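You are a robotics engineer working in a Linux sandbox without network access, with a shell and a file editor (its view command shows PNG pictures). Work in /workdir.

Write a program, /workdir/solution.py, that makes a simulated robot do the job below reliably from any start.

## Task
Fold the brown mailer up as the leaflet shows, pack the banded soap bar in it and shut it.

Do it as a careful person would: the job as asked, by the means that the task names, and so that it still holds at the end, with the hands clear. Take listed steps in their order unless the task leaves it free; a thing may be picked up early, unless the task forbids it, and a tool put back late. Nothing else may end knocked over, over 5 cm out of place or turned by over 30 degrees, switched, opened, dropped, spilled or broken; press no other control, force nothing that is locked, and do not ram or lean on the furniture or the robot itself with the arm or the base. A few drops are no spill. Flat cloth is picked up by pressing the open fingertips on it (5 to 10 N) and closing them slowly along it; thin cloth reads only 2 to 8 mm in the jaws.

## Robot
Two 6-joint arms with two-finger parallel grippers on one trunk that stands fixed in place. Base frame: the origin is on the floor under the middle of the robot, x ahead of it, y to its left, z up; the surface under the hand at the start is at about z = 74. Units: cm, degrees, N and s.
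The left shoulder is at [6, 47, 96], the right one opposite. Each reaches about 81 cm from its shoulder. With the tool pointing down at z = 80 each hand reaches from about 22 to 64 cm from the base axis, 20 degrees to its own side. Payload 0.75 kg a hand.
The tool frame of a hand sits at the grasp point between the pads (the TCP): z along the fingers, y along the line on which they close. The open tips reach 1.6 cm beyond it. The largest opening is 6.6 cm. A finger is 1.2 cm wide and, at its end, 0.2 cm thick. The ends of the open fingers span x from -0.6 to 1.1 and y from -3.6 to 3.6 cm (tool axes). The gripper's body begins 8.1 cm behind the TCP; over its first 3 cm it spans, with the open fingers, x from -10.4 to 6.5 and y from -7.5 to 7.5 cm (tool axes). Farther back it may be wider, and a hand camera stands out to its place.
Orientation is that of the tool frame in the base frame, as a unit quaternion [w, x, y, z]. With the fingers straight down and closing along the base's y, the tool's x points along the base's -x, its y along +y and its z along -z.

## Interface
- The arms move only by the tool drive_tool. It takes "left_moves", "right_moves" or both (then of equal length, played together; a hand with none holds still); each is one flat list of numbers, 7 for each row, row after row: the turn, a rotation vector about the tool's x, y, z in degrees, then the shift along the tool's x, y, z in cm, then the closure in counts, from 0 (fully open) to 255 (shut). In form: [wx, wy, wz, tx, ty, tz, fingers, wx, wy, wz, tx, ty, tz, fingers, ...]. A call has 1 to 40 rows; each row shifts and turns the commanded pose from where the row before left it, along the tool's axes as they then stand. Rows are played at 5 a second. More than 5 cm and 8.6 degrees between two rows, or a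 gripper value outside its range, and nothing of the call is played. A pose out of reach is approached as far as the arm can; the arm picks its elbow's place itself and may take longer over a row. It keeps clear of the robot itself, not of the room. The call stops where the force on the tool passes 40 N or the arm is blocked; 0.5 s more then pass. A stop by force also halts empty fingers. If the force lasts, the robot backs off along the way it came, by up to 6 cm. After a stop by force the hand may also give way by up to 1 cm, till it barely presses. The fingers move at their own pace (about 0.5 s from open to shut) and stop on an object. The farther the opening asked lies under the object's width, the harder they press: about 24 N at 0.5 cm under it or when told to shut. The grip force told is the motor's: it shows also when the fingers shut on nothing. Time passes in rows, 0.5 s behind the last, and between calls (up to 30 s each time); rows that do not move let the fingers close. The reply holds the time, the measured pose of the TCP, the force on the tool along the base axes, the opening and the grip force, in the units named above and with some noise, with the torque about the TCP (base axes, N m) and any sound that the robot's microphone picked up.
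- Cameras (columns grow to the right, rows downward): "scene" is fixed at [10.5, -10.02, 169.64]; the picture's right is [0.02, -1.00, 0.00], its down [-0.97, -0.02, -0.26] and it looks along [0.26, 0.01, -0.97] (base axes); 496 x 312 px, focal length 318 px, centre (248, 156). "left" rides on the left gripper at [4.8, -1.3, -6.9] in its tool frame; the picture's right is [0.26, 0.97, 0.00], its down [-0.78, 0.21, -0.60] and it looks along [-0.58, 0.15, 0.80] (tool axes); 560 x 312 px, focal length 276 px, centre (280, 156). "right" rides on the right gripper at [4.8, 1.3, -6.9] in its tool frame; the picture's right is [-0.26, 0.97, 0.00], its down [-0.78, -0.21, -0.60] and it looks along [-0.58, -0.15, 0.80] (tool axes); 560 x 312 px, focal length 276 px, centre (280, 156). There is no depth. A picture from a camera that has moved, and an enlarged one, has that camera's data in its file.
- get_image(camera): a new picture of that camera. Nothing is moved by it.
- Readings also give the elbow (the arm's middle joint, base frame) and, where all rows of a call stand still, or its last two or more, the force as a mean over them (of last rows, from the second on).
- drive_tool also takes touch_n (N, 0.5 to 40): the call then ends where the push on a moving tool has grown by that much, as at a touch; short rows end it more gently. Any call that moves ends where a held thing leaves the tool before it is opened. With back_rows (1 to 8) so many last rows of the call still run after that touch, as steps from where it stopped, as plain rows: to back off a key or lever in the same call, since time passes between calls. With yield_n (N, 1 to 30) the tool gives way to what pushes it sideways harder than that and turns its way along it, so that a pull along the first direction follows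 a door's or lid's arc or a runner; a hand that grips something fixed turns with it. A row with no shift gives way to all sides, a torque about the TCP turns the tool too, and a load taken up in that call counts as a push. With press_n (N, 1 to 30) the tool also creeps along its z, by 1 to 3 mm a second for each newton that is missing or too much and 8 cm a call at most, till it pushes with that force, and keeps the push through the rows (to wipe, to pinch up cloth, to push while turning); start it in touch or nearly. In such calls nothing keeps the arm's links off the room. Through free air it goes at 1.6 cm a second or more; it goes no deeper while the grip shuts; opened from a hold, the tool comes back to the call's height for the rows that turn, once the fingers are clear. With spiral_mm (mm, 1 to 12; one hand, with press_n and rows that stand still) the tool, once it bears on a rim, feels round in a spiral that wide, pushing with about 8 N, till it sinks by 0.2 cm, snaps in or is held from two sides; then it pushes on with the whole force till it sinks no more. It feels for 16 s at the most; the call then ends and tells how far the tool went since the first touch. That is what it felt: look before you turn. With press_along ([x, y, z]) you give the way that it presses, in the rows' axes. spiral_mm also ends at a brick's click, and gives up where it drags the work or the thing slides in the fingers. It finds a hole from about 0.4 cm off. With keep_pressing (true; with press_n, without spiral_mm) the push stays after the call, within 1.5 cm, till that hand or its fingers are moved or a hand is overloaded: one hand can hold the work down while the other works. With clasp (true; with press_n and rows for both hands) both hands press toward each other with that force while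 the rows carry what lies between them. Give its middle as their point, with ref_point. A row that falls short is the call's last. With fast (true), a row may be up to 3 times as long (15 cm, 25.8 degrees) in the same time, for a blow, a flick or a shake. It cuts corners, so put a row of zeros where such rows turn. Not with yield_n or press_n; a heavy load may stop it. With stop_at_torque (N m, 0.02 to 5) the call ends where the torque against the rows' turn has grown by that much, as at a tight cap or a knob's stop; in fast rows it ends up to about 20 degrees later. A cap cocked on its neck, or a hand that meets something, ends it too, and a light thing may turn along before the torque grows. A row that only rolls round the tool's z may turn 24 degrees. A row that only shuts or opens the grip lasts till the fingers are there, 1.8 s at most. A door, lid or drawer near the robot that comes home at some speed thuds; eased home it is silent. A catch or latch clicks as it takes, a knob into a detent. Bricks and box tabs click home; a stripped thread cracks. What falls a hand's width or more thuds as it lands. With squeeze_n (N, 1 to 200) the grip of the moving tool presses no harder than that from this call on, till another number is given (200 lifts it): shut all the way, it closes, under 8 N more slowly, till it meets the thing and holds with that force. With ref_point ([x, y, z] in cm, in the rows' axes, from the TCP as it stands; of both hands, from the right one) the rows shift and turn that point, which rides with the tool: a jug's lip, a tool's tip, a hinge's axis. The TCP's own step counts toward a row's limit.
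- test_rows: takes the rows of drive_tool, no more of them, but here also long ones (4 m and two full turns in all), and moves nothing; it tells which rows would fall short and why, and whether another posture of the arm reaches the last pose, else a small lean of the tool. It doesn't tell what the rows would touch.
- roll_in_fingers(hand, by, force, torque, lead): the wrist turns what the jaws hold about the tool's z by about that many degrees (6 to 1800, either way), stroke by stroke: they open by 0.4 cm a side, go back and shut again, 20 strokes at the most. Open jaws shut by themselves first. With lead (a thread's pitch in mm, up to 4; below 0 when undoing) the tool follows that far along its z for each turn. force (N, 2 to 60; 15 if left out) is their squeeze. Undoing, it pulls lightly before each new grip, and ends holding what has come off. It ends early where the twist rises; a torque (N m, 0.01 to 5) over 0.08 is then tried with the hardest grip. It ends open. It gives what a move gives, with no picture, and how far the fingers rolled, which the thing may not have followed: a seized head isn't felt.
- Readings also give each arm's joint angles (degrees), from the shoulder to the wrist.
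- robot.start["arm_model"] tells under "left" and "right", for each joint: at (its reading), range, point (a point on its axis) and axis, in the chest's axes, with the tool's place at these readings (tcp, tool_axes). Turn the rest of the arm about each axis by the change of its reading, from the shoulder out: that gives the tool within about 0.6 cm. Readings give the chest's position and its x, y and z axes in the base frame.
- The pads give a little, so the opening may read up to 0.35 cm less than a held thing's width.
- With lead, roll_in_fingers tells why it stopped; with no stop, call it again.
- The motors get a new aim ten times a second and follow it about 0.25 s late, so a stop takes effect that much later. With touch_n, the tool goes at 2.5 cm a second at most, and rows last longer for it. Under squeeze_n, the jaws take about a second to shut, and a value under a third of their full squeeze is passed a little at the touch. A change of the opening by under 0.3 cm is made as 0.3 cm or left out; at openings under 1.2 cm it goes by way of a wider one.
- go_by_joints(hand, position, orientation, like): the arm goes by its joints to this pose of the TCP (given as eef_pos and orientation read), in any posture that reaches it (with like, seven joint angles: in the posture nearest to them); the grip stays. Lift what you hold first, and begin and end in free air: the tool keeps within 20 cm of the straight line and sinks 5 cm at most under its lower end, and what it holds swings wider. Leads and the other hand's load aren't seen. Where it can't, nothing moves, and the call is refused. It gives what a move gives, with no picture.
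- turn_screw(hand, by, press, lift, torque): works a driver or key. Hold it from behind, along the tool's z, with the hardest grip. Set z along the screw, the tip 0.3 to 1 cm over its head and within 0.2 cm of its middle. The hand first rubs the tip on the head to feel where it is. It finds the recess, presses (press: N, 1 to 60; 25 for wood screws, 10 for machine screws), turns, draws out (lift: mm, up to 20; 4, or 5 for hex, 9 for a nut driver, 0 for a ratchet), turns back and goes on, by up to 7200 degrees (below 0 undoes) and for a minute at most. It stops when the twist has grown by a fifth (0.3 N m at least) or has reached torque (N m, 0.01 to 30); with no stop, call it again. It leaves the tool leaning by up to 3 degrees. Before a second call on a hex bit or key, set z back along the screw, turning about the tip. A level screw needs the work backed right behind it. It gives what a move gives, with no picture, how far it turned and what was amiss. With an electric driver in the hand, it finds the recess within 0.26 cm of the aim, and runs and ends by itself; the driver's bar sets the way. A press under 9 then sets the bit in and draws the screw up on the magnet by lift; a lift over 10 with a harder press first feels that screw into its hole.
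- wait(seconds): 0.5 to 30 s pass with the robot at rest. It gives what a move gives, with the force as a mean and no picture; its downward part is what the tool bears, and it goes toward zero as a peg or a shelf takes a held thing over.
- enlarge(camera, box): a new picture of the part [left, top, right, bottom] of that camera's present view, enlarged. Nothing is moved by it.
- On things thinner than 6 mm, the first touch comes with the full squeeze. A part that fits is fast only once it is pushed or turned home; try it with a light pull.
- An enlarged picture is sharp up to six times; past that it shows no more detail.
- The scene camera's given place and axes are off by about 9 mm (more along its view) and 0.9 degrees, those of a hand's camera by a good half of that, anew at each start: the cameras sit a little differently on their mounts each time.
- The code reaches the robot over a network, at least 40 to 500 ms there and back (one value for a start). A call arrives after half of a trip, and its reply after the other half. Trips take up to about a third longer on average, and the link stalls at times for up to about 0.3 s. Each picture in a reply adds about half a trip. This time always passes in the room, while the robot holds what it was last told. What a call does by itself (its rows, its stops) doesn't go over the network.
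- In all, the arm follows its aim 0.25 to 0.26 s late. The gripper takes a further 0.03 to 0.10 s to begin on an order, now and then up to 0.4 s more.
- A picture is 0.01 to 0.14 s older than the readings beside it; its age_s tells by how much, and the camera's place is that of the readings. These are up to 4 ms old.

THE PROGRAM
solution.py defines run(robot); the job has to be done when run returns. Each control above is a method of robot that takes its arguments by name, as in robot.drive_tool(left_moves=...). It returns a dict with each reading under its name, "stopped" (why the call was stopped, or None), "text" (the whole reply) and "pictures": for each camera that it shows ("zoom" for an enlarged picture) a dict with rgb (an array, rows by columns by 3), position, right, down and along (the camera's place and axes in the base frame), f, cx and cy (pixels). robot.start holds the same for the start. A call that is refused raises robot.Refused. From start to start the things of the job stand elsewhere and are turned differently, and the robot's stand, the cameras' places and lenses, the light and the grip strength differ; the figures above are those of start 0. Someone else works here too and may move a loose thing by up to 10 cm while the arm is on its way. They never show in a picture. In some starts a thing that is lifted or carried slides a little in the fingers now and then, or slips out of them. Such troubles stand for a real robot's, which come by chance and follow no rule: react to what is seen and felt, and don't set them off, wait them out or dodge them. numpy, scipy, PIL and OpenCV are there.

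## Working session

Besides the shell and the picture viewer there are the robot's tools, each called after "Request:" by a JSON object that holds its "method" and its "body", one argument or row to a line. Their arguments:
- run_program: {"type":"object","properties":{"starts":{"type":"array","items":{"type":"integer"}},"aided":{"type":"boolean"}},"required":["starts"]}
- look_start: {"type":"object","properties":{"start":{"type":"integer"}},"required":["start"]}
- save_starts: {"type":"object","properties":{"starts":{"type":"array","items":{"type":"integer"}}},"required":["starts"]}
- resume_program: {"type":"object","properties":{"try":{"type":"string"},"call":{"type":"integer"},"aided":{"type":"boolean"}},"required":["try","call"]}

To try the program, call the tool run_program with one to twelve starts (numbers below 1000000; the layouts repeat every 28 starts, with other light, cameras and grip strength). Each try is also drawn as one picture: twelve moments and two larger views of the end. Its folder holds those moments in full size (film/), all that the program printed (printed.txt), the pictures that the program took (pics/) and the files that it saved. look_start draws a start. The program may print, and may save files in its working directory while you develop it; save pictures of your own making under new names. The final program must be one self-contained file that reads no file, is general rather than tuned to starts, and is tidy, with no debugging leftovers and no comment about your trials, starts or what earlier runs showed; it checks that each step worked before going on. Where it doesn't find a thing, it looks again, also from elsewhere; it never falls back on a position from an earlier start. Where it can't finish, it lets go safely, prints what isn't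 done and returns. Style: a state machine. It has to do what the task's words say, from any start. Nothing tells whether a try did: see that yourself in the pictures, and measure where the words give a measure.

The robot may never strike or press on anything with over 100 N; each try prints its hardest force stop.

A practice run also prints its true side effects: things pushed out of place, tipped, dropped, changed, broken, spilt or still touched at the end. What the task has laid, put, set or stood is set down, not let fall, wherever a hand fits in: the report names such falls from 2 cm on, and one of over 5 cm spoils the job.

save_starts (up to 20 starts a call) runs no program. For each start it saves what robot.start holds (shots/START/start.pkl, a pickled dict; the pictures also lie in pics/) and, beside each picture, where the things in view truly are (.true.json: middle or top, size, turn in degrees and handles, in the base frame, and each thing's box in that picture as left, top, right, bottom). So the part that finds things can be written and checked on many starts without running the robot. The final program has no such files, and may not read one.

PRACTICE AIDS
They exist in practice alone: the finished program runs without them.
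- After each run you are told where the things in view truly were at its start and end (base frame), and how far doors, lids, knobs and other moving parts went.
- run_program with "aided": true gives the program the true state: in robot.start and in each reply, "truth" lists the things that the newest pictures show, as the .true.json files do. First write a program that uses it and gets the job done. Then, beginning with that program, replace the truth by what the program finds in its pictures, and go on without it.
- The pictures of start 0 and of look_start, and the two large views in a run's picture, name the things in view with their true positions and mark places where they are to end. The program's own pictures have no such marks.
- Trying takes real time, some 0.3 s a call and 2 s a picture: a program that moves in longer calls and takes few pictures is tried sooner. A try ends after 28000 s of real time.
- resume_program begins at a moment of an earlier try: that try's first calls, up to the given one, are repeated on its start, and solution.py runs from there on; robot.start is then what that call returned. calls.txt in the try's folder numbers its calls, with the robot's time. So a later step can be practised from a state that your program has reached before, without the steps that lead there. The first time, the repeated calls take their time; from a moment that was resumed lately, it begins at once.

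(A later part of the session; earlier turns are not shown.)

```bash
cd /workdir; ls; wc -l dev/*.py *.py; cat dev/core.py
```

```text
__pycache__
dev
geo1.py
last.sh
mk.py
mk.sh
mock.py
pics
rect.py
runs
sheet.py
shots
solution.py
start0
    16 dev/an1.py
    26 dev/an2.py
    42 dev/an3.py
    29 dev/an4.py
    22 dev/an5.py
    63 dev/box.py
    51 dev/coll.py
   351 dev/core.py
    70 dev/dbg.py
    10 dev/e1.py
    28 dev/e10.py
    16 dev/e11.py
    19 dev/e2.py
    12 dev/e3.py
    32 dev/e4.py
    28 dev/e5.py
    21 dev/e6.py
    28 dev/e7.py
    29 dev/e8.py
    20 dev/e9.py
    44 dev/earscan.py
    15 dev/exp.py
    33 dev/kin.py
   112 dev/lib0.py
    24 dev/scan.py
   397 dev/task.py
    71 dev/vis0.py
    26 geo1.py
    10 mk.py
    65 mock.py
    24 rect.py
    14 sheet.py
   898 solution.py
  2646 total
import cv2
import numpy as np
from scipy import ndimage
from scipy.optimize import least_squares
from scipy.spatial.transform import Rotation

HANDS = ("left", "right")
SIDE = {"left": 1, "right": -1}
TABLE = 74.0
UP = np.array([0.0, 0.0, 1.0])


class Trouble(Exception):
    """A step did not come out as it should."""


class Slipped(Trouble):
    """What a hand held has left its fingers."""


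# ---------------------------------------------------------------- geometry

def vec(*values):
    return np.array(values, float)


def unit(v):
    v = np.asarray(v, float)
    return v / np.linalg.norm(v)


def cross(a, b):
    return a[..., [1, 2, 0]] * b[..., [2, 0, 1]] - a[..., [2, 0, 1]] * b[..., [1, 2, 0]]


def turn(rotvec):
    """Rotation matrix of a rotation vector given in degrees."""
    x, y, z = rotvec
    size = (x * x + y * y + z * z) ** 0.5
    if size < 1e-9:
        return np.eye(3)
    k = np.array([[0, -z, y], [z, 0, -x], [-y, x, 0]]) / size
    angle = np.radians(size)
    return np.eye(3) + np.sin(angle) * k + (1 - np.cos(angle)) * (k @ k)


def rotvec(R):
    """Rotation vector, in degrees, of a rotation matrix."""
    v = vec(R[2, 1] - R[1, 2], R[0, 2] - R[2, 0], R[1, 0] - R[0, 1]) / 2
    sine, cosine = np.sqrt(v @ v), (R[0, 0] + R[1, 1] + R[2, 2] - 1) / 2
    if cosine < -0.9:
        return np.degrees(Rotation.from_matrix(R).as_rotvec())
    return np.degrees(v * (np.arctan2(sine, cosine) / sine if sine > 1e-9 else 1.0))


def rx(a):
    return turn((a, 0, 0))


def ry(a):
    return turn((0, a, 0))


def rz(a):
    return turn((0, 0, a))


def sin(a):
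    return np.sin(np.radians(a))


def cos(a):
    return np.cos(np.radians(a))


def wrap(a):
    return (a + 180.0) % 360.0 - 180.0


def tool_axes(z, x):
    """Tool frame with the fingers along z and its x axis as near to x as can be."""
    z = unit(z)
    x = np.asarray(x, float)
    x = unit(x - z * (x @ z))
    return np.column_stack([x, cross(z, x), z])


DOWN = tool_axes((0, 0, -1), (-1, 0, 0))


# ---------------------------------------------------------------- arms

JOINTS = [0, 1, 3, 4, 5, 6]
FRICTION = vec(0.15, 0.75, 0.25, 0.15, 0.25, 0.15)       # lag of each joint, degrees
STIFFNESS = vec(43, 265, 227, 10.4, 37, 10.4) * 1.5      # N m / rad
FULL_GAP = 6.6
OPEN, SHUT = 0, 255
TIP = vec(0.45, 0.0, 1.6)                                # end of the shut fingers, tool axes


def finger_tip(finger, gap=FULL_GAP):
    """End of the pad of the finger on the tool's +y (1) or -y (-1) side."""
    return TIP + vec(0, finger * gap / 2, 0)


def closure(gap):
    return float(np.clip(SHUT * (1 - gap / FULL_GAP), OPEN, SHUT))


class Aim:
    """Where the tool point `at` is to be, the tool's axes, the closure, and the push there (N)."""

    def __init__(self, point, R, grip=None, at=TIP, push=(0, 0, 0)):
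        self.point, self.R, self.grip = np.array(point, float), R, grip
        self.at, self.push = np.array(at, float), np.array(push, float)

    @property
    def tcp(self):
        return self.point - self.R @ self.at

    def but(self, shift=(0, 0, 0), **changes):
        fields = dict(point=self.point + shift, R=self.R, grip=self.grip, at=self.at, push=self.push)
        return Aim(**{**fields, **changes})


class Arm:
    """One arm: its kinematics, its calibration, and what it was last told."""

    def __init__(self, name, start):
        model = start["arm_model"][name]
        chest = vec(*start["chest position"])
        self.name = name
        self.zero = vec(*model["at"])[JOINTS]
        self.limits = np.array(model["range"], float)[JOINTS]
        self.axes = np.array([unit(model["axis"][j]) for j in JOINTS])
        self.points = np.array(model["point"], float)[JOINTS] + chest
        self.home = (vec(*model["tcp"]) + chest, Rotation.from_matrix(np.array(model["tool_axes"]).T).as_matrix())
        self.offsets, self.shift = np.zeros(6), np.zeros(3)     # true angles and base against the readings
        self.bias, self.friction = np.zeros(6), FRICTION.copy()  # what a command has to lead by
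        self.read(start)
        self.command = self.chain(self.q)[:2]
        self.aim = Aim(*self.pose(), OPEN, at=(0, 0, 0))
        self.goal = self.q.copy()

    def read(self, reply):
        w, x, y, z = reply[self.name + "_orientation"]
        angles = vec(*reply[self.name + "_joint angles"])[JOINTS]
        self.q = self.solve(vec(*reply[self.name + "_eef_pos"]), Rotation.from_quat([x, y, z, w]).as_matrix(), angles)
        self.gap = reply[self.name + "_finger_gap"]
        self.force = vec(*reply[self.name + "_ft_force"])

    def chain(self, q):
        R, t = np.eye(3), np.zeros(3)
        axes, points = np.empty((6, 3)), np.empty((6, 3))
        for j in range(6):
            axes[j], points[j] = R @ self.axes[j], R @ self.points[j] + t
            R = R @ turn(self.axes[j] * (q[j] - self.zero[j]))
            t = points[j] - R @ self.points[j]
        return R @ self.home[0] + t, R @ self.home[1], axes, points

    def solve(self, p, R, q):
        q = np.array(q, float)
        for _ in range(30):
            p1, R1, axes, points = self.chain(q)
            error = np.concatenate([p - p1, 20 * np.radians(rotvec(R @ R1.T))])
            if error @ error < 1e-5:
                break
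            J = np.vstack([cross(axes, p1 - points).T, 20 * axes.T])
            step = np.linalg.solve(J.T @ J + 0.01 * np.eye(6), J.T @ error)
            q += np.degrees(step * min(1.0, 0.4 / max(np.abs(step).max(), 1e-9)))
        return q

    def pose(self, q=None):
        """True pose of the TCP at these joint readings."""
        p, R = self.chain((self.q if q is None else q) + self.offsets)[:2]
        return p + self.shift, R

    def where(self, at=None):
        p, R = self.pose()
        return p + R @ (self.aim.at if at is None else at)

    def miss(self):
        """From the aim to where its tool point truly is."""
        return self.where() - self.aim.point

    def posture(self, p, R):
        """Rough joint angles for a pose: elbow up, wrist bent downward."""
        wrist = p - 20 * R[:, 2] - self.points[1]
        reach = np.linalg.norm(wrist)
        half = np.degrees(np.arccos(min(reach / 60.6, 1.0)))
        rise = np.degrees(np.arcsin(wrist[2] / reach))
        q = vec(np.degrees(np.arctan2(wrist[1], wrist[0])) * self.axes[0, 2], 78.7 - rise - half, 2 * half + 11.3, 0, 0, 0)
        axes = self.chain(q)[2]
        forearm = unit(axes[3] * np.sign(axes[3] @ wrist))
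        under = cross(axes[4], forearm)
        q[3] = np.degrees(np.arctan2(R[:, 2] @ cross(axes[3], under), R[:, 2] @ under))
        q[4] = np.degrees(np.arccos(np.clip(R[:, 2] @ forearm, -1, 1)))
        _, bent, axes, _ = self.chain(q)
        q[5] = rotvec(R @ bent.T) @ axes[5]
        return q

    def readings_for(self, p, R, near=None):
        seed = self.posture(p - self.shift, R) if near is None else near + self.offsets
        q = self.solve(p - self.shift, R, seed) - self.offsets
        beyond = (q < self.limits[:, 0] + 2) | (q > self.limits[:, 1] - 2)
        if beyond.any() or np.linalg.norm(self.pose(q)[0] - p) > 0.1:
            raise Trouble(f"the {self.name} hand does not reach {np.round(p, 1)}")
        return q

    def give(self, q, at, push):
        """How far the joints yield to their own weight and to a push at a tool point (degrees)."""
        p, R, axes, points = self.chain(q)
        levers = cross(axes, p + R @ at - points) / 100
        sag = cross(axes, p - 10 * R[:, 2] - points)[:, 2] * vec(0, 0.017, 0.02, 0.04, 0.05, 0)
        return np.degrees(levers @ push / STIFFNESS) + sag


class Hands:
    """Both arms, driven along true poses with their friction and sag made up for."""

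    def __init__(self, robot):
        self.robot = robot
        self.arms = {name: Arm(name, robot.start) for name in HANDS}
        for arm in self.arms.values():
            arm.bias = -arm.give(arm.q, TIP, np.zeros(3))
        self.heard = []

    def __getitem__(self, name):
        return self.arms[name]

    def _take(self, reply):
        self.reply = reply
        self.heard += ["click"] * ("click" in reply.get("heard", ""))
        for arm in self.arms.values():
            arm.read(reply)

    def _trace(self, ways, step):
        """Joint readings, tool point, push and closure for every row of the ways."""
        rows = {name: [] for name in ways}
        last = {name: self[name].aim for name in ways}
        q = {name: self[name].goal for name in ways}
        for i in range(max(len(way) for way in ways.values())):
            legs, count = {}, 1
            for name, way in ways.items():
                a, b = last[name], way[min(i, len(way) - 1)]
                b = b.but(grip=a.grip) if b.grip is None else b
                begin, swing = a.tcp + a.R @ b.at, rotvec(a.R.T @ b.R)
                legs[name], last[name] = (a, b, begin, swing), b
                count = max(count, np.linalg.norm(b.point - begin) / step, np.linalg.norm(swing) / min(6.5, 6 * step),
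                            np.linalg.norm(b.push - a.push) / 8)
            count = int(np.ceil(count - 1e-6))
            for name, (a, b, begin, swing) in legs.items():
                for f in np.arange(1, count + 1) / count:
                    R = a.R @ turn(swing * f)
                    q[name] = self[name].readings_for(begin + (b.point - begin) * f - R @ b.at, R, q[name])
                    rows[name].append((q[name], b.at, a.push + (b.push - a.push) * f, a.grip + (b.grip - a.grip) * f))
        return rows, last

    def _shorten(self, commands):
        """The same commands with rows put in wherever one would step too far."""
        short = {name: [] for name in commands}
        last = {name: self[name].command for name in commands}
        for row in zip(*commands.values()):
            steps = {name: (p - last[name][0], rotvec(last[name][1].T @ R), grip) for name, (p, R, grip) in zip(commands, row)}
            count = int(max(max(np.linalg.norm(shift) / 4.8, np.linalg.norm(swing) / 8.4) for shift, swing, _ in steps.values())) + 1
            for name, (shift, swing, grip) in steps.items():
                p, R = last[name]
                short[name] += [(p + shift * f, R @ turn(swing * f), grip) for f in np.arange(1, count + 1) / count]
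                last[name] = short[name][-1][:2]
        return short

    def _play(self, commands, **options):
        """Send commanded poses (p, R, closure), as many for each hand, as rows."""
        commands = self._shorten(commands)
        count = len(next(iter(commands.values())))
        for first in range(0, count, 40):
            moves, ends = {}, {}
            for name, poses in commands.items():
                (p0, R0), flat = self[name].command, []
                for p, R, grip in poses[first:first + 40]:
                    flat += [*rotvec(R0.T @ R), *(R0.T @ (p - p0)), grip]
                    p0, R0 = p, R
                moves[name + "_moves"], ends[name] = [float(v) for v in flat], (p0, R0)
            self._take(self.robot.drive_tool(**moves, **options))
            if self.reply["stopped"]:
                for name in commands:
                    self._restart(self[name])
                if "left the tool" in self.reply["stopped"]:
                    raise Slipped("what was held has left the fingers")
                raise Trouble(f"a move was stopped: {self.reply['stopped']}")
            for name in commands:
                self[name].command = ends[name]

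    @staticmethod
    def _restart(arm):
        """After a stop the command is where the hand is."""
        arm.command, arm.goal = arm.chain(arm.q)[:2], arm.q.copy()
        arm.aim = Aim(*arm.pose(), closure(arm.gap), at=(0, 0, 0))

    def _follow(self, rows, last, free, dwell, **options):
        commands, slip = {}, {}
        for name, trace in rows.items():
            arm, poses = self[name], []
            before, slip[name] = arm.q if free else arm.goal, np.zeros(6)
            for q, at, push, grip in trace:
                slip[name] = np.clip(slip[name] + (q - before) / 0.05, -1, 1)
                rest, before = q + arm.bias + arm.give(q, at, push), q
                poses.append((*arm.chain(rest + arm.friction * slip[name])[:2], grip))
            commands[name] = poses + poses[-1:] * dwell + [(*arm.chain(rest)[:2], grip)]
        self._play(commands, **options)
        for name, trace in rows.items():
            arm = self[name]
            arm.aim, arm.goal = last[name], trace[-1][0]
            if free:
                short = np.clip(arm.goal - arm.q, -1.0, 1.0)
                arm.bias += 0.35 * short
                arm.friction = np.clip(arm.friction + 0.15 * short * slip[name], 0.3 * FRICTION, 2.5 * FRICTION)

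    def move(self, ways, step=2.5, free=True, dwell=1, **options):
        """Move each named hand straight through its aims, `step` cm a row. In free air the miss is learnt."""
        ways = {name: [way] if isinstance(way, Aim) else list(way) for name, way in ways.items()}
        self._follow(*self._trace(ways, step), free, dwell, **options)

    def travel(self, ways):
        """Swing each named hand through its aims by the joints."""
        ways = {name: [way] if isinstance(way, Aim) else list(way) for name, way in ways.items()}
        rows, last = {name: [] for name in ways}, {name: self[name].aim for name in ways}
        q = {name: self[name].goal for name in ways}
        for i in range(max(len(way) for way in ways.values())):
            legs, count = {}, 1
            for name, way in ways.items():
                arm, a, b = self[name], last[name], way[min(i, len(way) - 1)]
                last[name] = b = b.but(grip=a.grip) if b.grip is None else b
                legs[name] = (q[name], arm.readings_for(b.tcp, b.R), a.grip, b)
                q[name] = legs[name][1]
                poses = [arm.chain(v)[:2] for v in np.linspace(*legs[name][:2], 9)]
                for (p0, R0), (p1, R1) in zip(poses, poses[1:]):
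                    count = max(count, 8 * np.linalg.norm(p1 - p0) / 3.0, 8 * np.linalg.norm(rotvec(R0.T @ R1)) / 6.5)
            count = int(np.ceil(count))
            for name, (begin, end, grip, b) in legs.items():
                rows[name] += [(begin + (end - begin) * f, b.at, np.zeros(3), grip + (b.grip - grip) * f)
                               for f in np.arange(1, count + 1) / count]
        self._follow(rows, last, True, 1)

    def settle(self, *names, within=0.12):
        """Bring hands that stand in free air onto their aims."""
        for _ in range(6):
            off = [name for name in names if np.linalg.norm(self[name].miss()) > within]
            if not off:
                return
            self.move({name: self[name].aim for name in off})
```

```bash
cd /workdir; cat dev/box.py; cat dev/task.py
```

```text
# ---------------------------------------------------------------- the mailer

CARD = 0.3


def _panels():
    """name: (parent, a point on its crease, the way out across the crease, outline) on the flat blank."""
    def across(*half):
        return [*half, *[(x, -y) for x, y in half[::-1]]]

    def along(*half):
        return [*half, *[(-x, y) for x, y in half[::-1]]]

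    panels = {
        "base": (None, (-5.15, 0), (1, 0), across((-5.15, 8.82), (5.14, 8.82))),
        "front": ("base", (-5.15, 0), (-1, 0), across((-10.6, 8.55), (-5.15, 8.55))),
        "back": ("base", (5.14, 0), (1, 0), across((5.14, 8.55), (10.65, 8.55))),
        "lid": ("back", (10.65, 0), (1, 0), across((10.65, 7.8), (20.61, 7.8))),
        "tuck": ("lid", (20.61, 0), (1, 0), across((20.61, 7.3), (23.6, 7.3), (24.5, 7.05), (25.2, 6.4), (25.45, 5.5))),
    }
    ear = [(5.5, 8.5), (5.5, 12.95), (5.85, 13.3), (8.85, 13.3), (10.3, 10.7), (10.45, 8.5)]
    wing = [(10.8, 7.72), (10.9, 8.2), (11.4, 9.3), (12.3, 10.35), (13.6, 11.4), (15.25, 12.38), (18.35, 12.38), (20.0, 7.72)]
    for side, s in SIDE.items():
        for name, parent, crease, outline in (
                ("front ear", "front", 8.5, [(-x, y) for x, y in ear]),
                ("back ear", "back", 8.5, ear),
                ("wing", "lid", 7.72, wing),
                ("outer", "base", 8.82, along((-5.25, 8.82), (-5.25, 14.34))),
                ("top", f"{side} outer", 14.34, along((-4.92, 14.34), (-4.92, 15.01))),
                ("inner", f"{side} top", 15.01, along((-4.92, 15.01), (-4.6, 20.38)))):
            panels[f"{side} {name}"] = (parent, (0, s * crease), (0, s), [(x, s * y) for x, y in outline])
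    return panels


PANELS = _panels()


class Mailer:
    """Where the mailer's base lies, and how far each crease is folded."""

    def __init__(self, x, y, yaw):
        self.centre, self.yaw = vec(x, y, TABLE), yaw
        self.folds = dict.fromkeys(PANELS, 0.0)     # under "base": its tilt about the front crease

    def frame(self, panel="base", folds=None):
        """Rotation and shift that take points of the flat blank to where that panel has them."""
        parent, crease, out, _ = PANELS[panel]
        R, t = self.frame(parent, folds) if parent else (rz(self.yaw), self.centre)
        fold = turn(cross(vec(*out, 0), UP) * (folds or {}).get(panel, self.folds[panel]))
        pivot = vec(*crease, CARD / 2)
        return R @ fold, t + R @ (pivot - fold @ pivot)

    def point(self, x, y, z, panel="base", folds=None):
        R, t = self.frame(panel, folds)
        return t + R @ vec(x, y, z)

    def way(self, x, y, z):
        return rz(self.yaw) @ vec(x, y, z)

    def axes(self, z, x):
        return tool_axes(self.way(*z), self.way(*x))


# ---------------------------------------------------------------- the job

OTHER = {"left": "right", "right": "left"}
PLACE = vec(35.5, 1.0, 10.0)
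SPRING = 18.0


def lean(forward, sideways):
    """Direction of fingers that point down, tipped this far ahead and to the left (degrees)."""
    size = np.hypot(forward, sideways)
    return vec(forward * sin(size) / max(size, 1e-9), sideways * sin(size) / max(size, 1e-9), -cos(size))


# How the hand is held while it turns an ear: (ear's angle, lean, bearing, roll)
EAR_HANDS = {
    "left back ear": ((-20, 42, 105, -120), (20, 42, 92, -135), (90, 46, 90, -180), (138, 50, 88, -192)),
    "right back ear": ((-20, 46, 80, 60), (90, 46, 75, 60), (140, 48, 70, 62)),
    "left front ear": ((-20, 14, 100, -180), (138, 18, 100, -180)),
    "right front ear": ((-20, 14, 50, -80), (90, 15, 75, -90), (140, 20, 95, -90)),
}


class Job:
    def __init__(self, robot):
        self.robot, self.hands = robot, Hands(robot)
        self.box = None

    def on(self, panel, folds, spot, R, grip=None, **more):
        return Aim(self.box.point(*spot, panel, folds), R, grip, **more)

    def held(self, name, tilt, bearing, roll):
        """Axes of a hand whose fingers lean by `tilt` toward the lid (bearing 0) or the far side of the box (90)."""
        s = SIDE[name]
        return self.box.axes(lean(tilt * cos(bearing), -s * tilt * sin(bearing)), (-1, 0, 0)) @ rz(s * roll)

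    def poke(self, panel, folds, spot, R, force=0.0, gap=0.0, finger=0):
        """Aim that puts a fingertip on the outside of a panel."""
        inward = self.box.frame(panel, folds)[0][:, 2]
        corner = np.clip(4 * R.T @ inward, -1, 1) * (0.6, 0.2, 0)
        return self.on(panel, folds, (*spot, 0), R, closure(gap), at=finger_tip(finger, gap) + corner, push=force * inward)

    def park(self, *names):
        self.hands.travel({name: Aim((32, 2 + 28 * SIDE[name], 92), DOWN, OPEN) for name in names})

    def approach(self, aims, back=6.0, near=1.0):
        """Bring hands from afar to just short of their aims, along the fingers."""
        self.hands.travel({name: aim.but(-back * aim.R[:, 2] + 2 * UP) for name, aim in aims.items()})
        self.hands.move({name: aim.but(-near * aim.R[:, 2]) for name, aim in aims.items()}, step=1.5)
        self.hands.settle(*aims)

    def withdraw(self, *names, back=6.0, up=2.0):
        ways = {}
        for name in names:
            aim = self.hands[name].aim.but(push=(0, 0, 0))
            ways[name] = [aim.but(-0.6 * aim.R[:, 2]), aim.but(-back * aim.R[:, 2] + up * UP)]
        self.hands.move(ways, step=1.5)

    def hold(self, name, aim, force=16.0):
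        self.approach({name: aim})
        self.hands.move({name: [aim, aim.but(push=(0, 0, -force))]}, step=0.5, free=False)

    def drag(self):
        def aims(box, push=(0, 0, 0)):
            return {name: Aim(box.point(7.5, 10.5 * s, CARD), box.axes(lean(0, -12 * s), (-1, 0, 0)), SHUT, push=push)
                    for name, s in SIDE.items()}
        begin = vec(*self.box.centre[:2], self.box.yaw)
        self.approach(aims(self.box))
        self.hands.move(aims(self.box), step=0.5, free=False)
        way = [aims(Mailer(*pose), (0, 0, -9)) for pose in np.linspace(begin, PLACE, 6)]
        self.hands.move({name: [both[name] for both in way] for name in HANDS}, step=0.6, free=False, dwell=2)
        lead = dict.fromkeys(HANDS, np.zeros(3))
        for _ in range(4):
            short = {name: (aim.point - self.hands[name].where()) * (1, 1, 0) for name, aim in way[-1].items()}
            if max(map(np.linalg.norm, short.values())) < 0.3:
                break
            lead = {name: lead[name] + short[name] for name in HANDS}
            self.hands.move({name: aim.but(lead[name]) for name, aim in way[-1].items()}, step=0.6, free=False, dwell=2)
        self.hands.move(way[-1], free=False)
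        self.box = Mailer(*PLACE)
        self.withdraw(*HANDS)

    def pad(self, out, along=0.0, tilt=4.0, camera=1):
        """Axes of an open hand whose outer pad faces an edge that looks `out`, and which finger that is.

        The hand leans along the edge by `along`, and by `tilt` so that the inner finger rides higher."""
        out = self.box.way(*out, 0)
        edge = cross(out, UP) * camera
        R = turn(tilt * cross(UP, out)) @ tool_axes(-UP * cos(along) - edge * sin(along), edge)
        return R, int(np.sign(R[:, 1] @ out))

    def together(self, name, way, step=1.0):
        """Move a hand that works on the mailer, while the hand that holds it down pushes back."""
        holder = self.hands[OTHER[name]].aim
        braced = [holder.but(push=holder.push * UP - 0.85 * aim.push * (1, 1, 0)) for aim in way]
        self.hands.move({name: way, OTHER[name]: braced}, step=step, free=False)

    def pry(self, name, panel, spot, out, folds, push=8.0, keep=8.0, lift=3.0, camera=1):
        """Seat a pad on the table against the edge at `spot`, which faces `out`, and lift it through the folds."""
        box, hands = self.box, self.hands
        R, finger = self.pad(unit(out), camera=camera)
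        out = vec(*unit(out), 0)

        def aim(fold, off=0.0, force=0.0, up=0.0):
            axes = box.frame(panel, {**flat, **fold})[0]
            return self.on(panel, {**flat, **fold}, vec(*spot, 0) + off * out, R, closure(5.0), at=finger_tip(finger, 5.0),
                           push=-force * axes @ out + up * axes[:, 2])
        flat = dict.fromkeys(folds[0], 0.0)
        if np.linalg.norm(hands[name].where() - aim({}).point) > 6:
            self.approach({name: aim({}, 0.5)})
        else:
            hands.move({name: aim({}, 0.5).but(0.8 * UP)}, step=1.0)
            hands.settle(name)
        self.together(name, [aim({}, 0.5), aim({}, 0.5, 0, -7), aim({}, 0, 0, -7), aim({}, 0, push / 2, -7),
                             aim({}, 0, push, -7), aim({}, 0, push, -16)], step=0.4)
        self.together(name, [aim({}, 0, push)] + [aim(fold, 0, keep if i else push, lift) for i, fold in enumerate(folds)], step=0.6)
        self.note("pried", name, cam=False)
        self.together(name, [aim(folds[-1], 0, keep / 2), aim(folds[-1]), aim(folds[-1], 1.5)])

    def sweep(self, name, panel, crease, spot, out, begin, end, along, force, overlap=1.5, gaps=(FULL_GAP, FULL_GAP), dwell=0):
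        """Push a raised panel on about `crease`, with a pad behind its edge at `spot`, and let it spring back."""
        box, hands = self.box, self.hands
        R, finger = self.pad(out, along, camera=SIDE[name] * -out[0])
        out = vec(*out, 0)

        def aim(angle, off=0.0, load=0.0):
            fold, gap = {crease: angle}, np.interp(angle, (30, 100), gaps)
            axes = box.frame(panel, fold)[0]
            result = self.on(panel, fold, vec(*spot, 0) - (angle > 90) * overlap * out, R, closure(gap), at=finger_tip(finger, gap))
            result.point += off * box.way(*out) - (angle <= 90) * overlap * UP
            result.point[2] = max(result.point[2], TABLE + 0.35)
            result.push = load * force * (axes[:, 2] - 0.3 * axes @ out) - load * np.interp(angle, (20, 50), (4.5, 0)) * axes @ out
            return result
        rest = 0.6 * (min(end, 140) - 13)
        clear = aim(begin, 1.5)
        if np.linalg.norm(hands[name].where() - clear.point) > 8:
            hands.travel({name: clear.but((overlap + 3) * UP)})
        hands.move({name: [clear.but((overlap + 1) * UP), clear]}, step=1.5)
        self.together(name, [aim(begin), aim(begin + 1, 0, 1)] + [aim(a, 0, 1) for a in np.linspace(begin + 8, end, 9)], step=1.5)
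        if dwell:
            self.robot.wait(seconds=dwell)
        self.note("swept", name, cam=False)
        self.together(name, [aim(a) for a in np.linspace(end - 5, rest, 5)] + [aim(rest, 1.5), aim(rest, 1.5).but((overlap + 2) * UP)], step=2.5)

    def s_drag(self):
        self.drag()
        self.park(*HANDS)
        self.look()

    def s_front(self):
        box, hands = self.box, self.hands
        R = box.axes(lean(-20, -28), (-0.5, -0.87, 0))
        self.hold("left", Aim(box.point(-0.3, -2.0, CARD), R, SHUT), 20)
        for top in (20, 50):
            self.pry("right", "front", (-10.6, -2.3), (-1, 0), [{"front": a} for a in np.linspace(2, top, 6)], camera=-1)
            self.note("free", cam=False)
        self.withdraw("left", back=2.0, up=1.0)
        self.hold("left", Aim(box.point(3.4, -1.0, CARD), R, SHUT), 20)
        self.sweep("right", "front", "front", (-10.6, -4.5), (-1, 0), 22, 143, 15, 5.0, overlap=1.1, gaps=(5.0, 2.5), dwell=3)
        self.withdraw(*HANDS)
        self.park(*HANDS)
        self.look()

    def pinch_front(self, name, y, slant=0.0, camera=1):
        """Take the standing front wall by its faces at `y`, the hand slanting out to its own side."""
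        axes = self.box.frame("front", {"front": 89})[0]
        R = tool_axes(axes @ vec(cos(slant), -SIDE[name] * sin(slant), 0), axes @ vec(0, camera * SIDE[name], 0))
        pinch = self.on("front", {"front": 89}, (-7.6, y, CARD / 2), R, SHUT)
        self.approach({name: pinch.but(grip=closure(4.5))}, near=0.0)
        self.hands.move({name: pinch}, free=False, dwell=2)
        self.box.folds["front"] = 89
        return pinch

    def let_go(self, name, gap=3.0, back=5.0):
        aim = self.hands[name].aim.but(push=(0, 0, 0))
        self.hands.move({name: [aim, aim.but(grip=closure(gap))]}, free=False, dwell=2)
        self.withdraw(name, back=back)

    def tip_up(self, name, pinch, pivots, angle):
        """Tip the blank about two of its corners; gives the way back."""
        first, second = (self.box.point(*corner, 0) for corner in pivots)
        swings = [turn(unit(second - first) * a) for a in np.linspace(0, angle, 4)]
        way = [pinch.but(point=first + S @ (pinch.point - first), R=S @ pinch.R) for S in swings]
        self.hands.move({name: way}, step=0.6, free=False)
        return way[::-1]

    def s_back(self):
        box, hands = self.box, self.hands
        box.folds["front"] = 80

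        def fork(angle, load=0.0):
            bend = min(angle / 3, 10) * load
            folds = {"back": min(angle, 140), "lid": bend + max(angle - 140, 0)}
            R = rz(np.interp(angle, (27, 100), (10, -20))) @ box.axes(lean(0, -54), (-1, 0, 0)) @ rz(18)
            edge = np.interp(angle, (50, 90), (1, 0))
            return self.on("tuck", folds, (22.7, 5 + 2.3 * edge, 0), R, OPEN, at=finger_tip(1) + vec(0.7 * (1 - edge), 0, -2.5 * edge),
                           push=load * 1.6 * box.frame("lid", folds)[0][:, 2])
        under = fork(6.5)
        hands.travel({"left": under.but(box.way(0, 4.5, 5))})
        hands.move({"left": under.but(box.way(0, 4.5, 0))})
        hands.settle("left")
        lower = self.tip_up("right", self.pinch_front("right", 6.0), ((4.6, -20.4), (24.5, -7.0)), 10)
        hands.move({"left": under}, step=1.5)
        hands.move({"right": lower}, step=0.8, free=False)
        self.let_go("right")
        self.hold("right", Aim(box.point(-1.0, 1.0, CARD), box.axes(lean(5, 12), (0, -1, 0)), SHUT), 20)
        self.together("left", [fork(a, 1) for a in np.linspace(8, 62, 6)], step=1.5)
        self.together("left", [fork(a) for a in np.linspace(55, 26, 4)], step=2.5)
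        self.withdraw("right", back=7)
        self.note("half", "left", cam=False)
        self.hold("right", Aim(box.point(-2, -13.9, CARD), box.axes(lean(0, 35), (-1, 0, 0)), SHUT), 20)
        self.together("left", [fork(a, 1) for a in np.linspace(32, 80, 5)], step=1.5)
        self.note("80", "left", cam=False)
        self.together("left", [fork(a, 1) for a in np.linspace(90, 143, 6)], step=1.5)
        self.robot.wait(seconds=3)
        self.note("143", "left", cam=False)
        self.together("left", [fork(a) for a in np.linspace(135, 70, 6)], step=2.5)
        box.folds["back"] = 80
        self.withdraw(*HANDS)
        self.park(*HANDS)
        self.look()

    def s_press(self):
        box, hands = self.box, self.hands
        box.folds.update(front=80, back=78, lid=2)
        self.hold("right", Aim(box.point(-2, -13.9, CARD), box.axes(lean(0, 35), (-1, 0, 0)), SHUT), 20)
        R = self.held("left", 16, 110, 0)

        def aim(angle, x, force=0.0, bend=2.0):
            return self.poke("back" if x < 10.65 else "lid", {"back": angle, "lid": bend}, (x, 1.5), R, force)
        behind = aim(62, 21.5)
        hands.travel({"left": [behind.but(box.way(0, 14, 5)), behind.but(4 * UP)]})
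        hands.move({"left": behind})
        way = [aim(a, 21.5, 1.5, 6) for a in np.linspace(80, 136, 6)] + [aim(138, 17, 2, 6), aim(139, 13, 3, 4), aim(140, 9.5, 5)]
        self.together("left", way, step=1.5)
        self.note("slid", "left", cam=False)
        press = aim(153, 9.5, 14)
        self.together("left", [press.but(push=press.push * (0.6, 0.6, 1.1))], step=0.5)
        self.robot.wait(seconds=10)
        self.note("pressed", "left", cam=False)
        way = [aim(140, 9.5), aim(136, 13), aim(132, 17), aim(128, 21.5)] + [aim(a, 21.5) for a in np.linspace(115, 75, 4)]
        self.together("left", way, step=2.5)
        hands.move({"left": way[-1].but(box.way(1, 0, 6))})
        self.withdraw("right")
        self.park(*HANDS)
        self.look()

    def stand(self, name):
        """Push the lid from behind till the back wall is upright."""
        box, hands, s = self.box, self.hands, SIDE[name]
        R = self.held(name, 45, 100, 0)

        def aim(angle, force=0.0):
            return self.poke("lid", {"back": angle, "lid": 2}, (19.5, 5 * s), R, force)
        behind = aim(60)
        hands.travel({name: behind.but(box.way(0, 11 * s, 2))})
        hands.move({name: behind})
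        self.together(name, [aim(78, 1), aim(95, 1)], step=1.2)
        self.note("stood", name, cam=False)
        self.together(name, [aim(75)], step=1.2)
        hands.move({name: aim(72).but(box.way(0, 11 * s, 2))})

    def ear(self, name, end):
        panel = f"{name} {end} ear"
        table = np.array(EAR_HANDS[panel], float)
        spot = (7.4 if end == "back" else -7.4, 12.1 * SIDE[name])

        def aim(angle, force=0.0):
            R = self.held(name, *(np.interp(angle, table[:, 0], table[:, i]) for i in (1, 2, 3)))
            return self.poke(panel, {panel: angle}, spot, R, force)
        begin = -22 * (end == "back")
        self.approach({name: aim(begin - 19)}, near=0.0)
        self.together(name, [aim(a, 1.8) for a in np.linspace(begin, 142, 12)], step=0.8)
        self.robot.wait(seconds=self.dwell)
        self.note(panel, name, cam=False)
        self.together(name, [aim(a) for a in np.linspace(128, 60, 5)], step=1.5)
        self.box.folds[panel] = 80
        self.withdraw(name)

    def ears(self, name):
        other = OTHER[name]
        x, y, *way = HOLDS[other]
        self.hold(other, Aim(self.box.point(x, y, CARD), self.held(other, *way), SHUT), 20)
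        self.dwell = 3
        self.ear(name, "back")
        self.hands.travel({name: Aim(self.box.point(-3, 20 * SIDE[name], 14), self.held(name, *EAR_HANDS[f"{name} front ear"][0][1:]))})
        self.dwell = 3
        self.ear(name, "front")
        self.withdraw(other)
        self.park(*HANDS)
        self.look()

    def s_earsl(self):
        self.box.folds.update({"front": 80, "back": 81, "lid": 3, "left back ear": -22, "right back ear": -22})
        self.ears("left")

    def s_earsr(self):
        self.box.folds.update(front=76, back=78, lid=3)
        self.ears("right")

    def raise_side(self, name, pinch):
        """Tip the mailer, slip a finger under the side flap and lift the outer wall."""
        box, hands, other, s = self.box, self.hands, OTHER[name], SIDE[name]
        outer, top, inner = (f"{name} {part}" for part in ("outer", "top", "inner"))

        def fork(angle, load=0.0):
            bend = min(angle / 4, 12) * load
            folds = {outer: angle, top: bend, inner: bend}
            R = self.held(name, np.interp(angle, (20, 90), (55, 42)), 95, 0)
            finger, edge = int(np.sign(R[:, 1] @ box.way(0, s, 0))), np.interp(angle, (25, 50), (1, 0))
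            return self.on(inner, folds, (-1, s * (18.4 + 2 * edge), 0), R, OPEN, at=finger_tip(finger) - 2.5 * edge * UP,
                           push=load * 1.8 * box.frame(inner, folds)[0][:, 2])
        under = fork(25)
        hands.travel({name: under.but(box.way(0, 3.5 * s, 6))})
        hands.move({name: under.but(box.way(0, 3.5 * s, 0))})
        hands.settle(name)
        pivot = 8.97 if box.folds[f"{other} outer"] > 45 else 20.4
        lower = self.tip_up(other, pinch, ((-4.6 * s, -pivot * s), (4.6 * s, -pivot * s)), np.degrees(5.6 / (20.4 + pivot)))
        hands.move({name: under}, step=1.5)
        self.note("forked", name, cam=False)
        hands.move({other: lower + [pinch.but(push=(0, 0, -20))]}, step=0.8, free=False)
        self.together(name, [fork(a, 1) for a in np.linspace(25, 93, 7)], step=1.2)
        self.robot.wait(seconds=2)
        self.note("raised", name, cam=False)
        self.together(name, [fork(a) for a in np.linspace(85, 42, 4)], step=2.5)
        self.withdraw(name, back=4, up=0)
        box.folds[outer] = 50

    def roll_side(self, name):
        """Push the inner wall over the ears, squeeze the wall flat and draw its tab down into the slot."""
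        box, hands, s = self.box, self.hands, SIDE[name]
        outer, top, inner = (f"{name} {part}" for part in ("outer", "top", "inner"))

        def axes(tilt):
            return box.axes(lean(8, -s * tilt), (1, 0, 0))

        def aim(angle, rolled, tilt, force=0.0):
            R = axes(tilt)
            finger = -int(np.sign(R[:, 1] @ box.way(0, s, 0)))
            return self.poke(inner, {outer: angle, top: rolled / 2, inner: rolled / 2}, (-1.1, 19.2 * s), R, force, FULL_GAP, finger)
        behind = aim(48, 0, 20).but(box.way(0, 4.0 * s, 0))
        hands.travel({name: behind.but(box.way(0, 2 * s, 6))})
        hands.move({name: behind})
        self.together(name, [aim(50, 0, 20, 1), aim(70, 10, 20, 1.5), aim(88, 20, 18, 2), aim(96, 35, 14, 3)], step=1.0)
        self.together(name, [aim(95, 55, 10, 3), aim(92, 80, 6, 3), aim(91, 100, 3, 3), aim(90, 120, 0, 3), aim(90, 140, 0, 3)], step=0.8)
        squeeze = Aim(box.point(-1.1, 8.5 * s, 2.6), axes(0), SHUT)
        hands.move({name: squeeze.but(-0.4 * UP, grip=closure(2.0))}, step=0.4, free=False)
        hands.heard.clear()
        hands.move({name: squeeze}, free=False, dwell=5)
        self.note("squeezed", name, cam=False)
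        hands.move({name: squeeze}, free=False, dwell=3, squeeze_n=11)
        for depth in (0.8, 1.4):
            if "click" not in hands.heard:
                hands.move({name: squeeze.but(-depth * UP, push=(0, 0, -12 * depth))}, step=0.3, free=False, dwell=2)
        hands.move({name: Aim(hands[name].where(TIP), squeeze.R, SHUT)}, free=False, squeeze_n=200)
        self.note("latched", name, cam=False)
        box.folds.update({outer: 90, top: 82, inner: 98})

    def slide(self, name, place):
        """Slide the mailer over the table with the hand that holds it."""
        aim, box = self.hands[name].aim, self.box
        way = []
        for x, y, yaw in np.linspace(vec(*box.centre[:2], box.yaw), place, 5):
            R = rz(yaw - box.yaw)
            way.append(aim.but(point=vec(x, y, TABLE) + R @ (aim.point - box.centre), R=R @ aim.R, push=(0, 0, 0)))
        self.hands.move({name: way}, step=0.8, free=False)
        box.centre, box.yaw = vec(*place[:2], TABLE), place[2]

    def s_sidel(self):
        box, hands = self.box, self.hands
        box.folds.update({"front": 76, "back": 78, "lid": 4})
        pinch = self.pinch_front("right", -3.0, 26, -1)
        hands.move({"right": pinch.but(push=(0, 0, -14))}, free=False)
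        self.stand("left")
        box.folds["back"] = 88
        self.raise_side("left", pinch)
        self.roll_side("left")
        self.let_go("right", back=8)
        self.slide("left", (35.5, 2.5, -12))
        self.let_go("left", back=8)
        self.park(*HANDS)
        self.look()

    def s_sider(self):
        box, hands = self.box, self.hands
        box.folds.update({"front": 88, "back": 88, "lid": 4, "left outer": 90})
        pinch = self.pinch_front("left", 3.0, 26, -1)
        self.raise_side("right", pinch)
        self.roll_side("right")
        self.let_go("left", back=8)
        self.let_go("right", back=8)
        self.park(*HANDS)
        self.look()


HOLDS = {"left": (-0.8, 3.6, 15, 75, -180), "right": (-1.0, -2.5, 20, 52, -90)}
```

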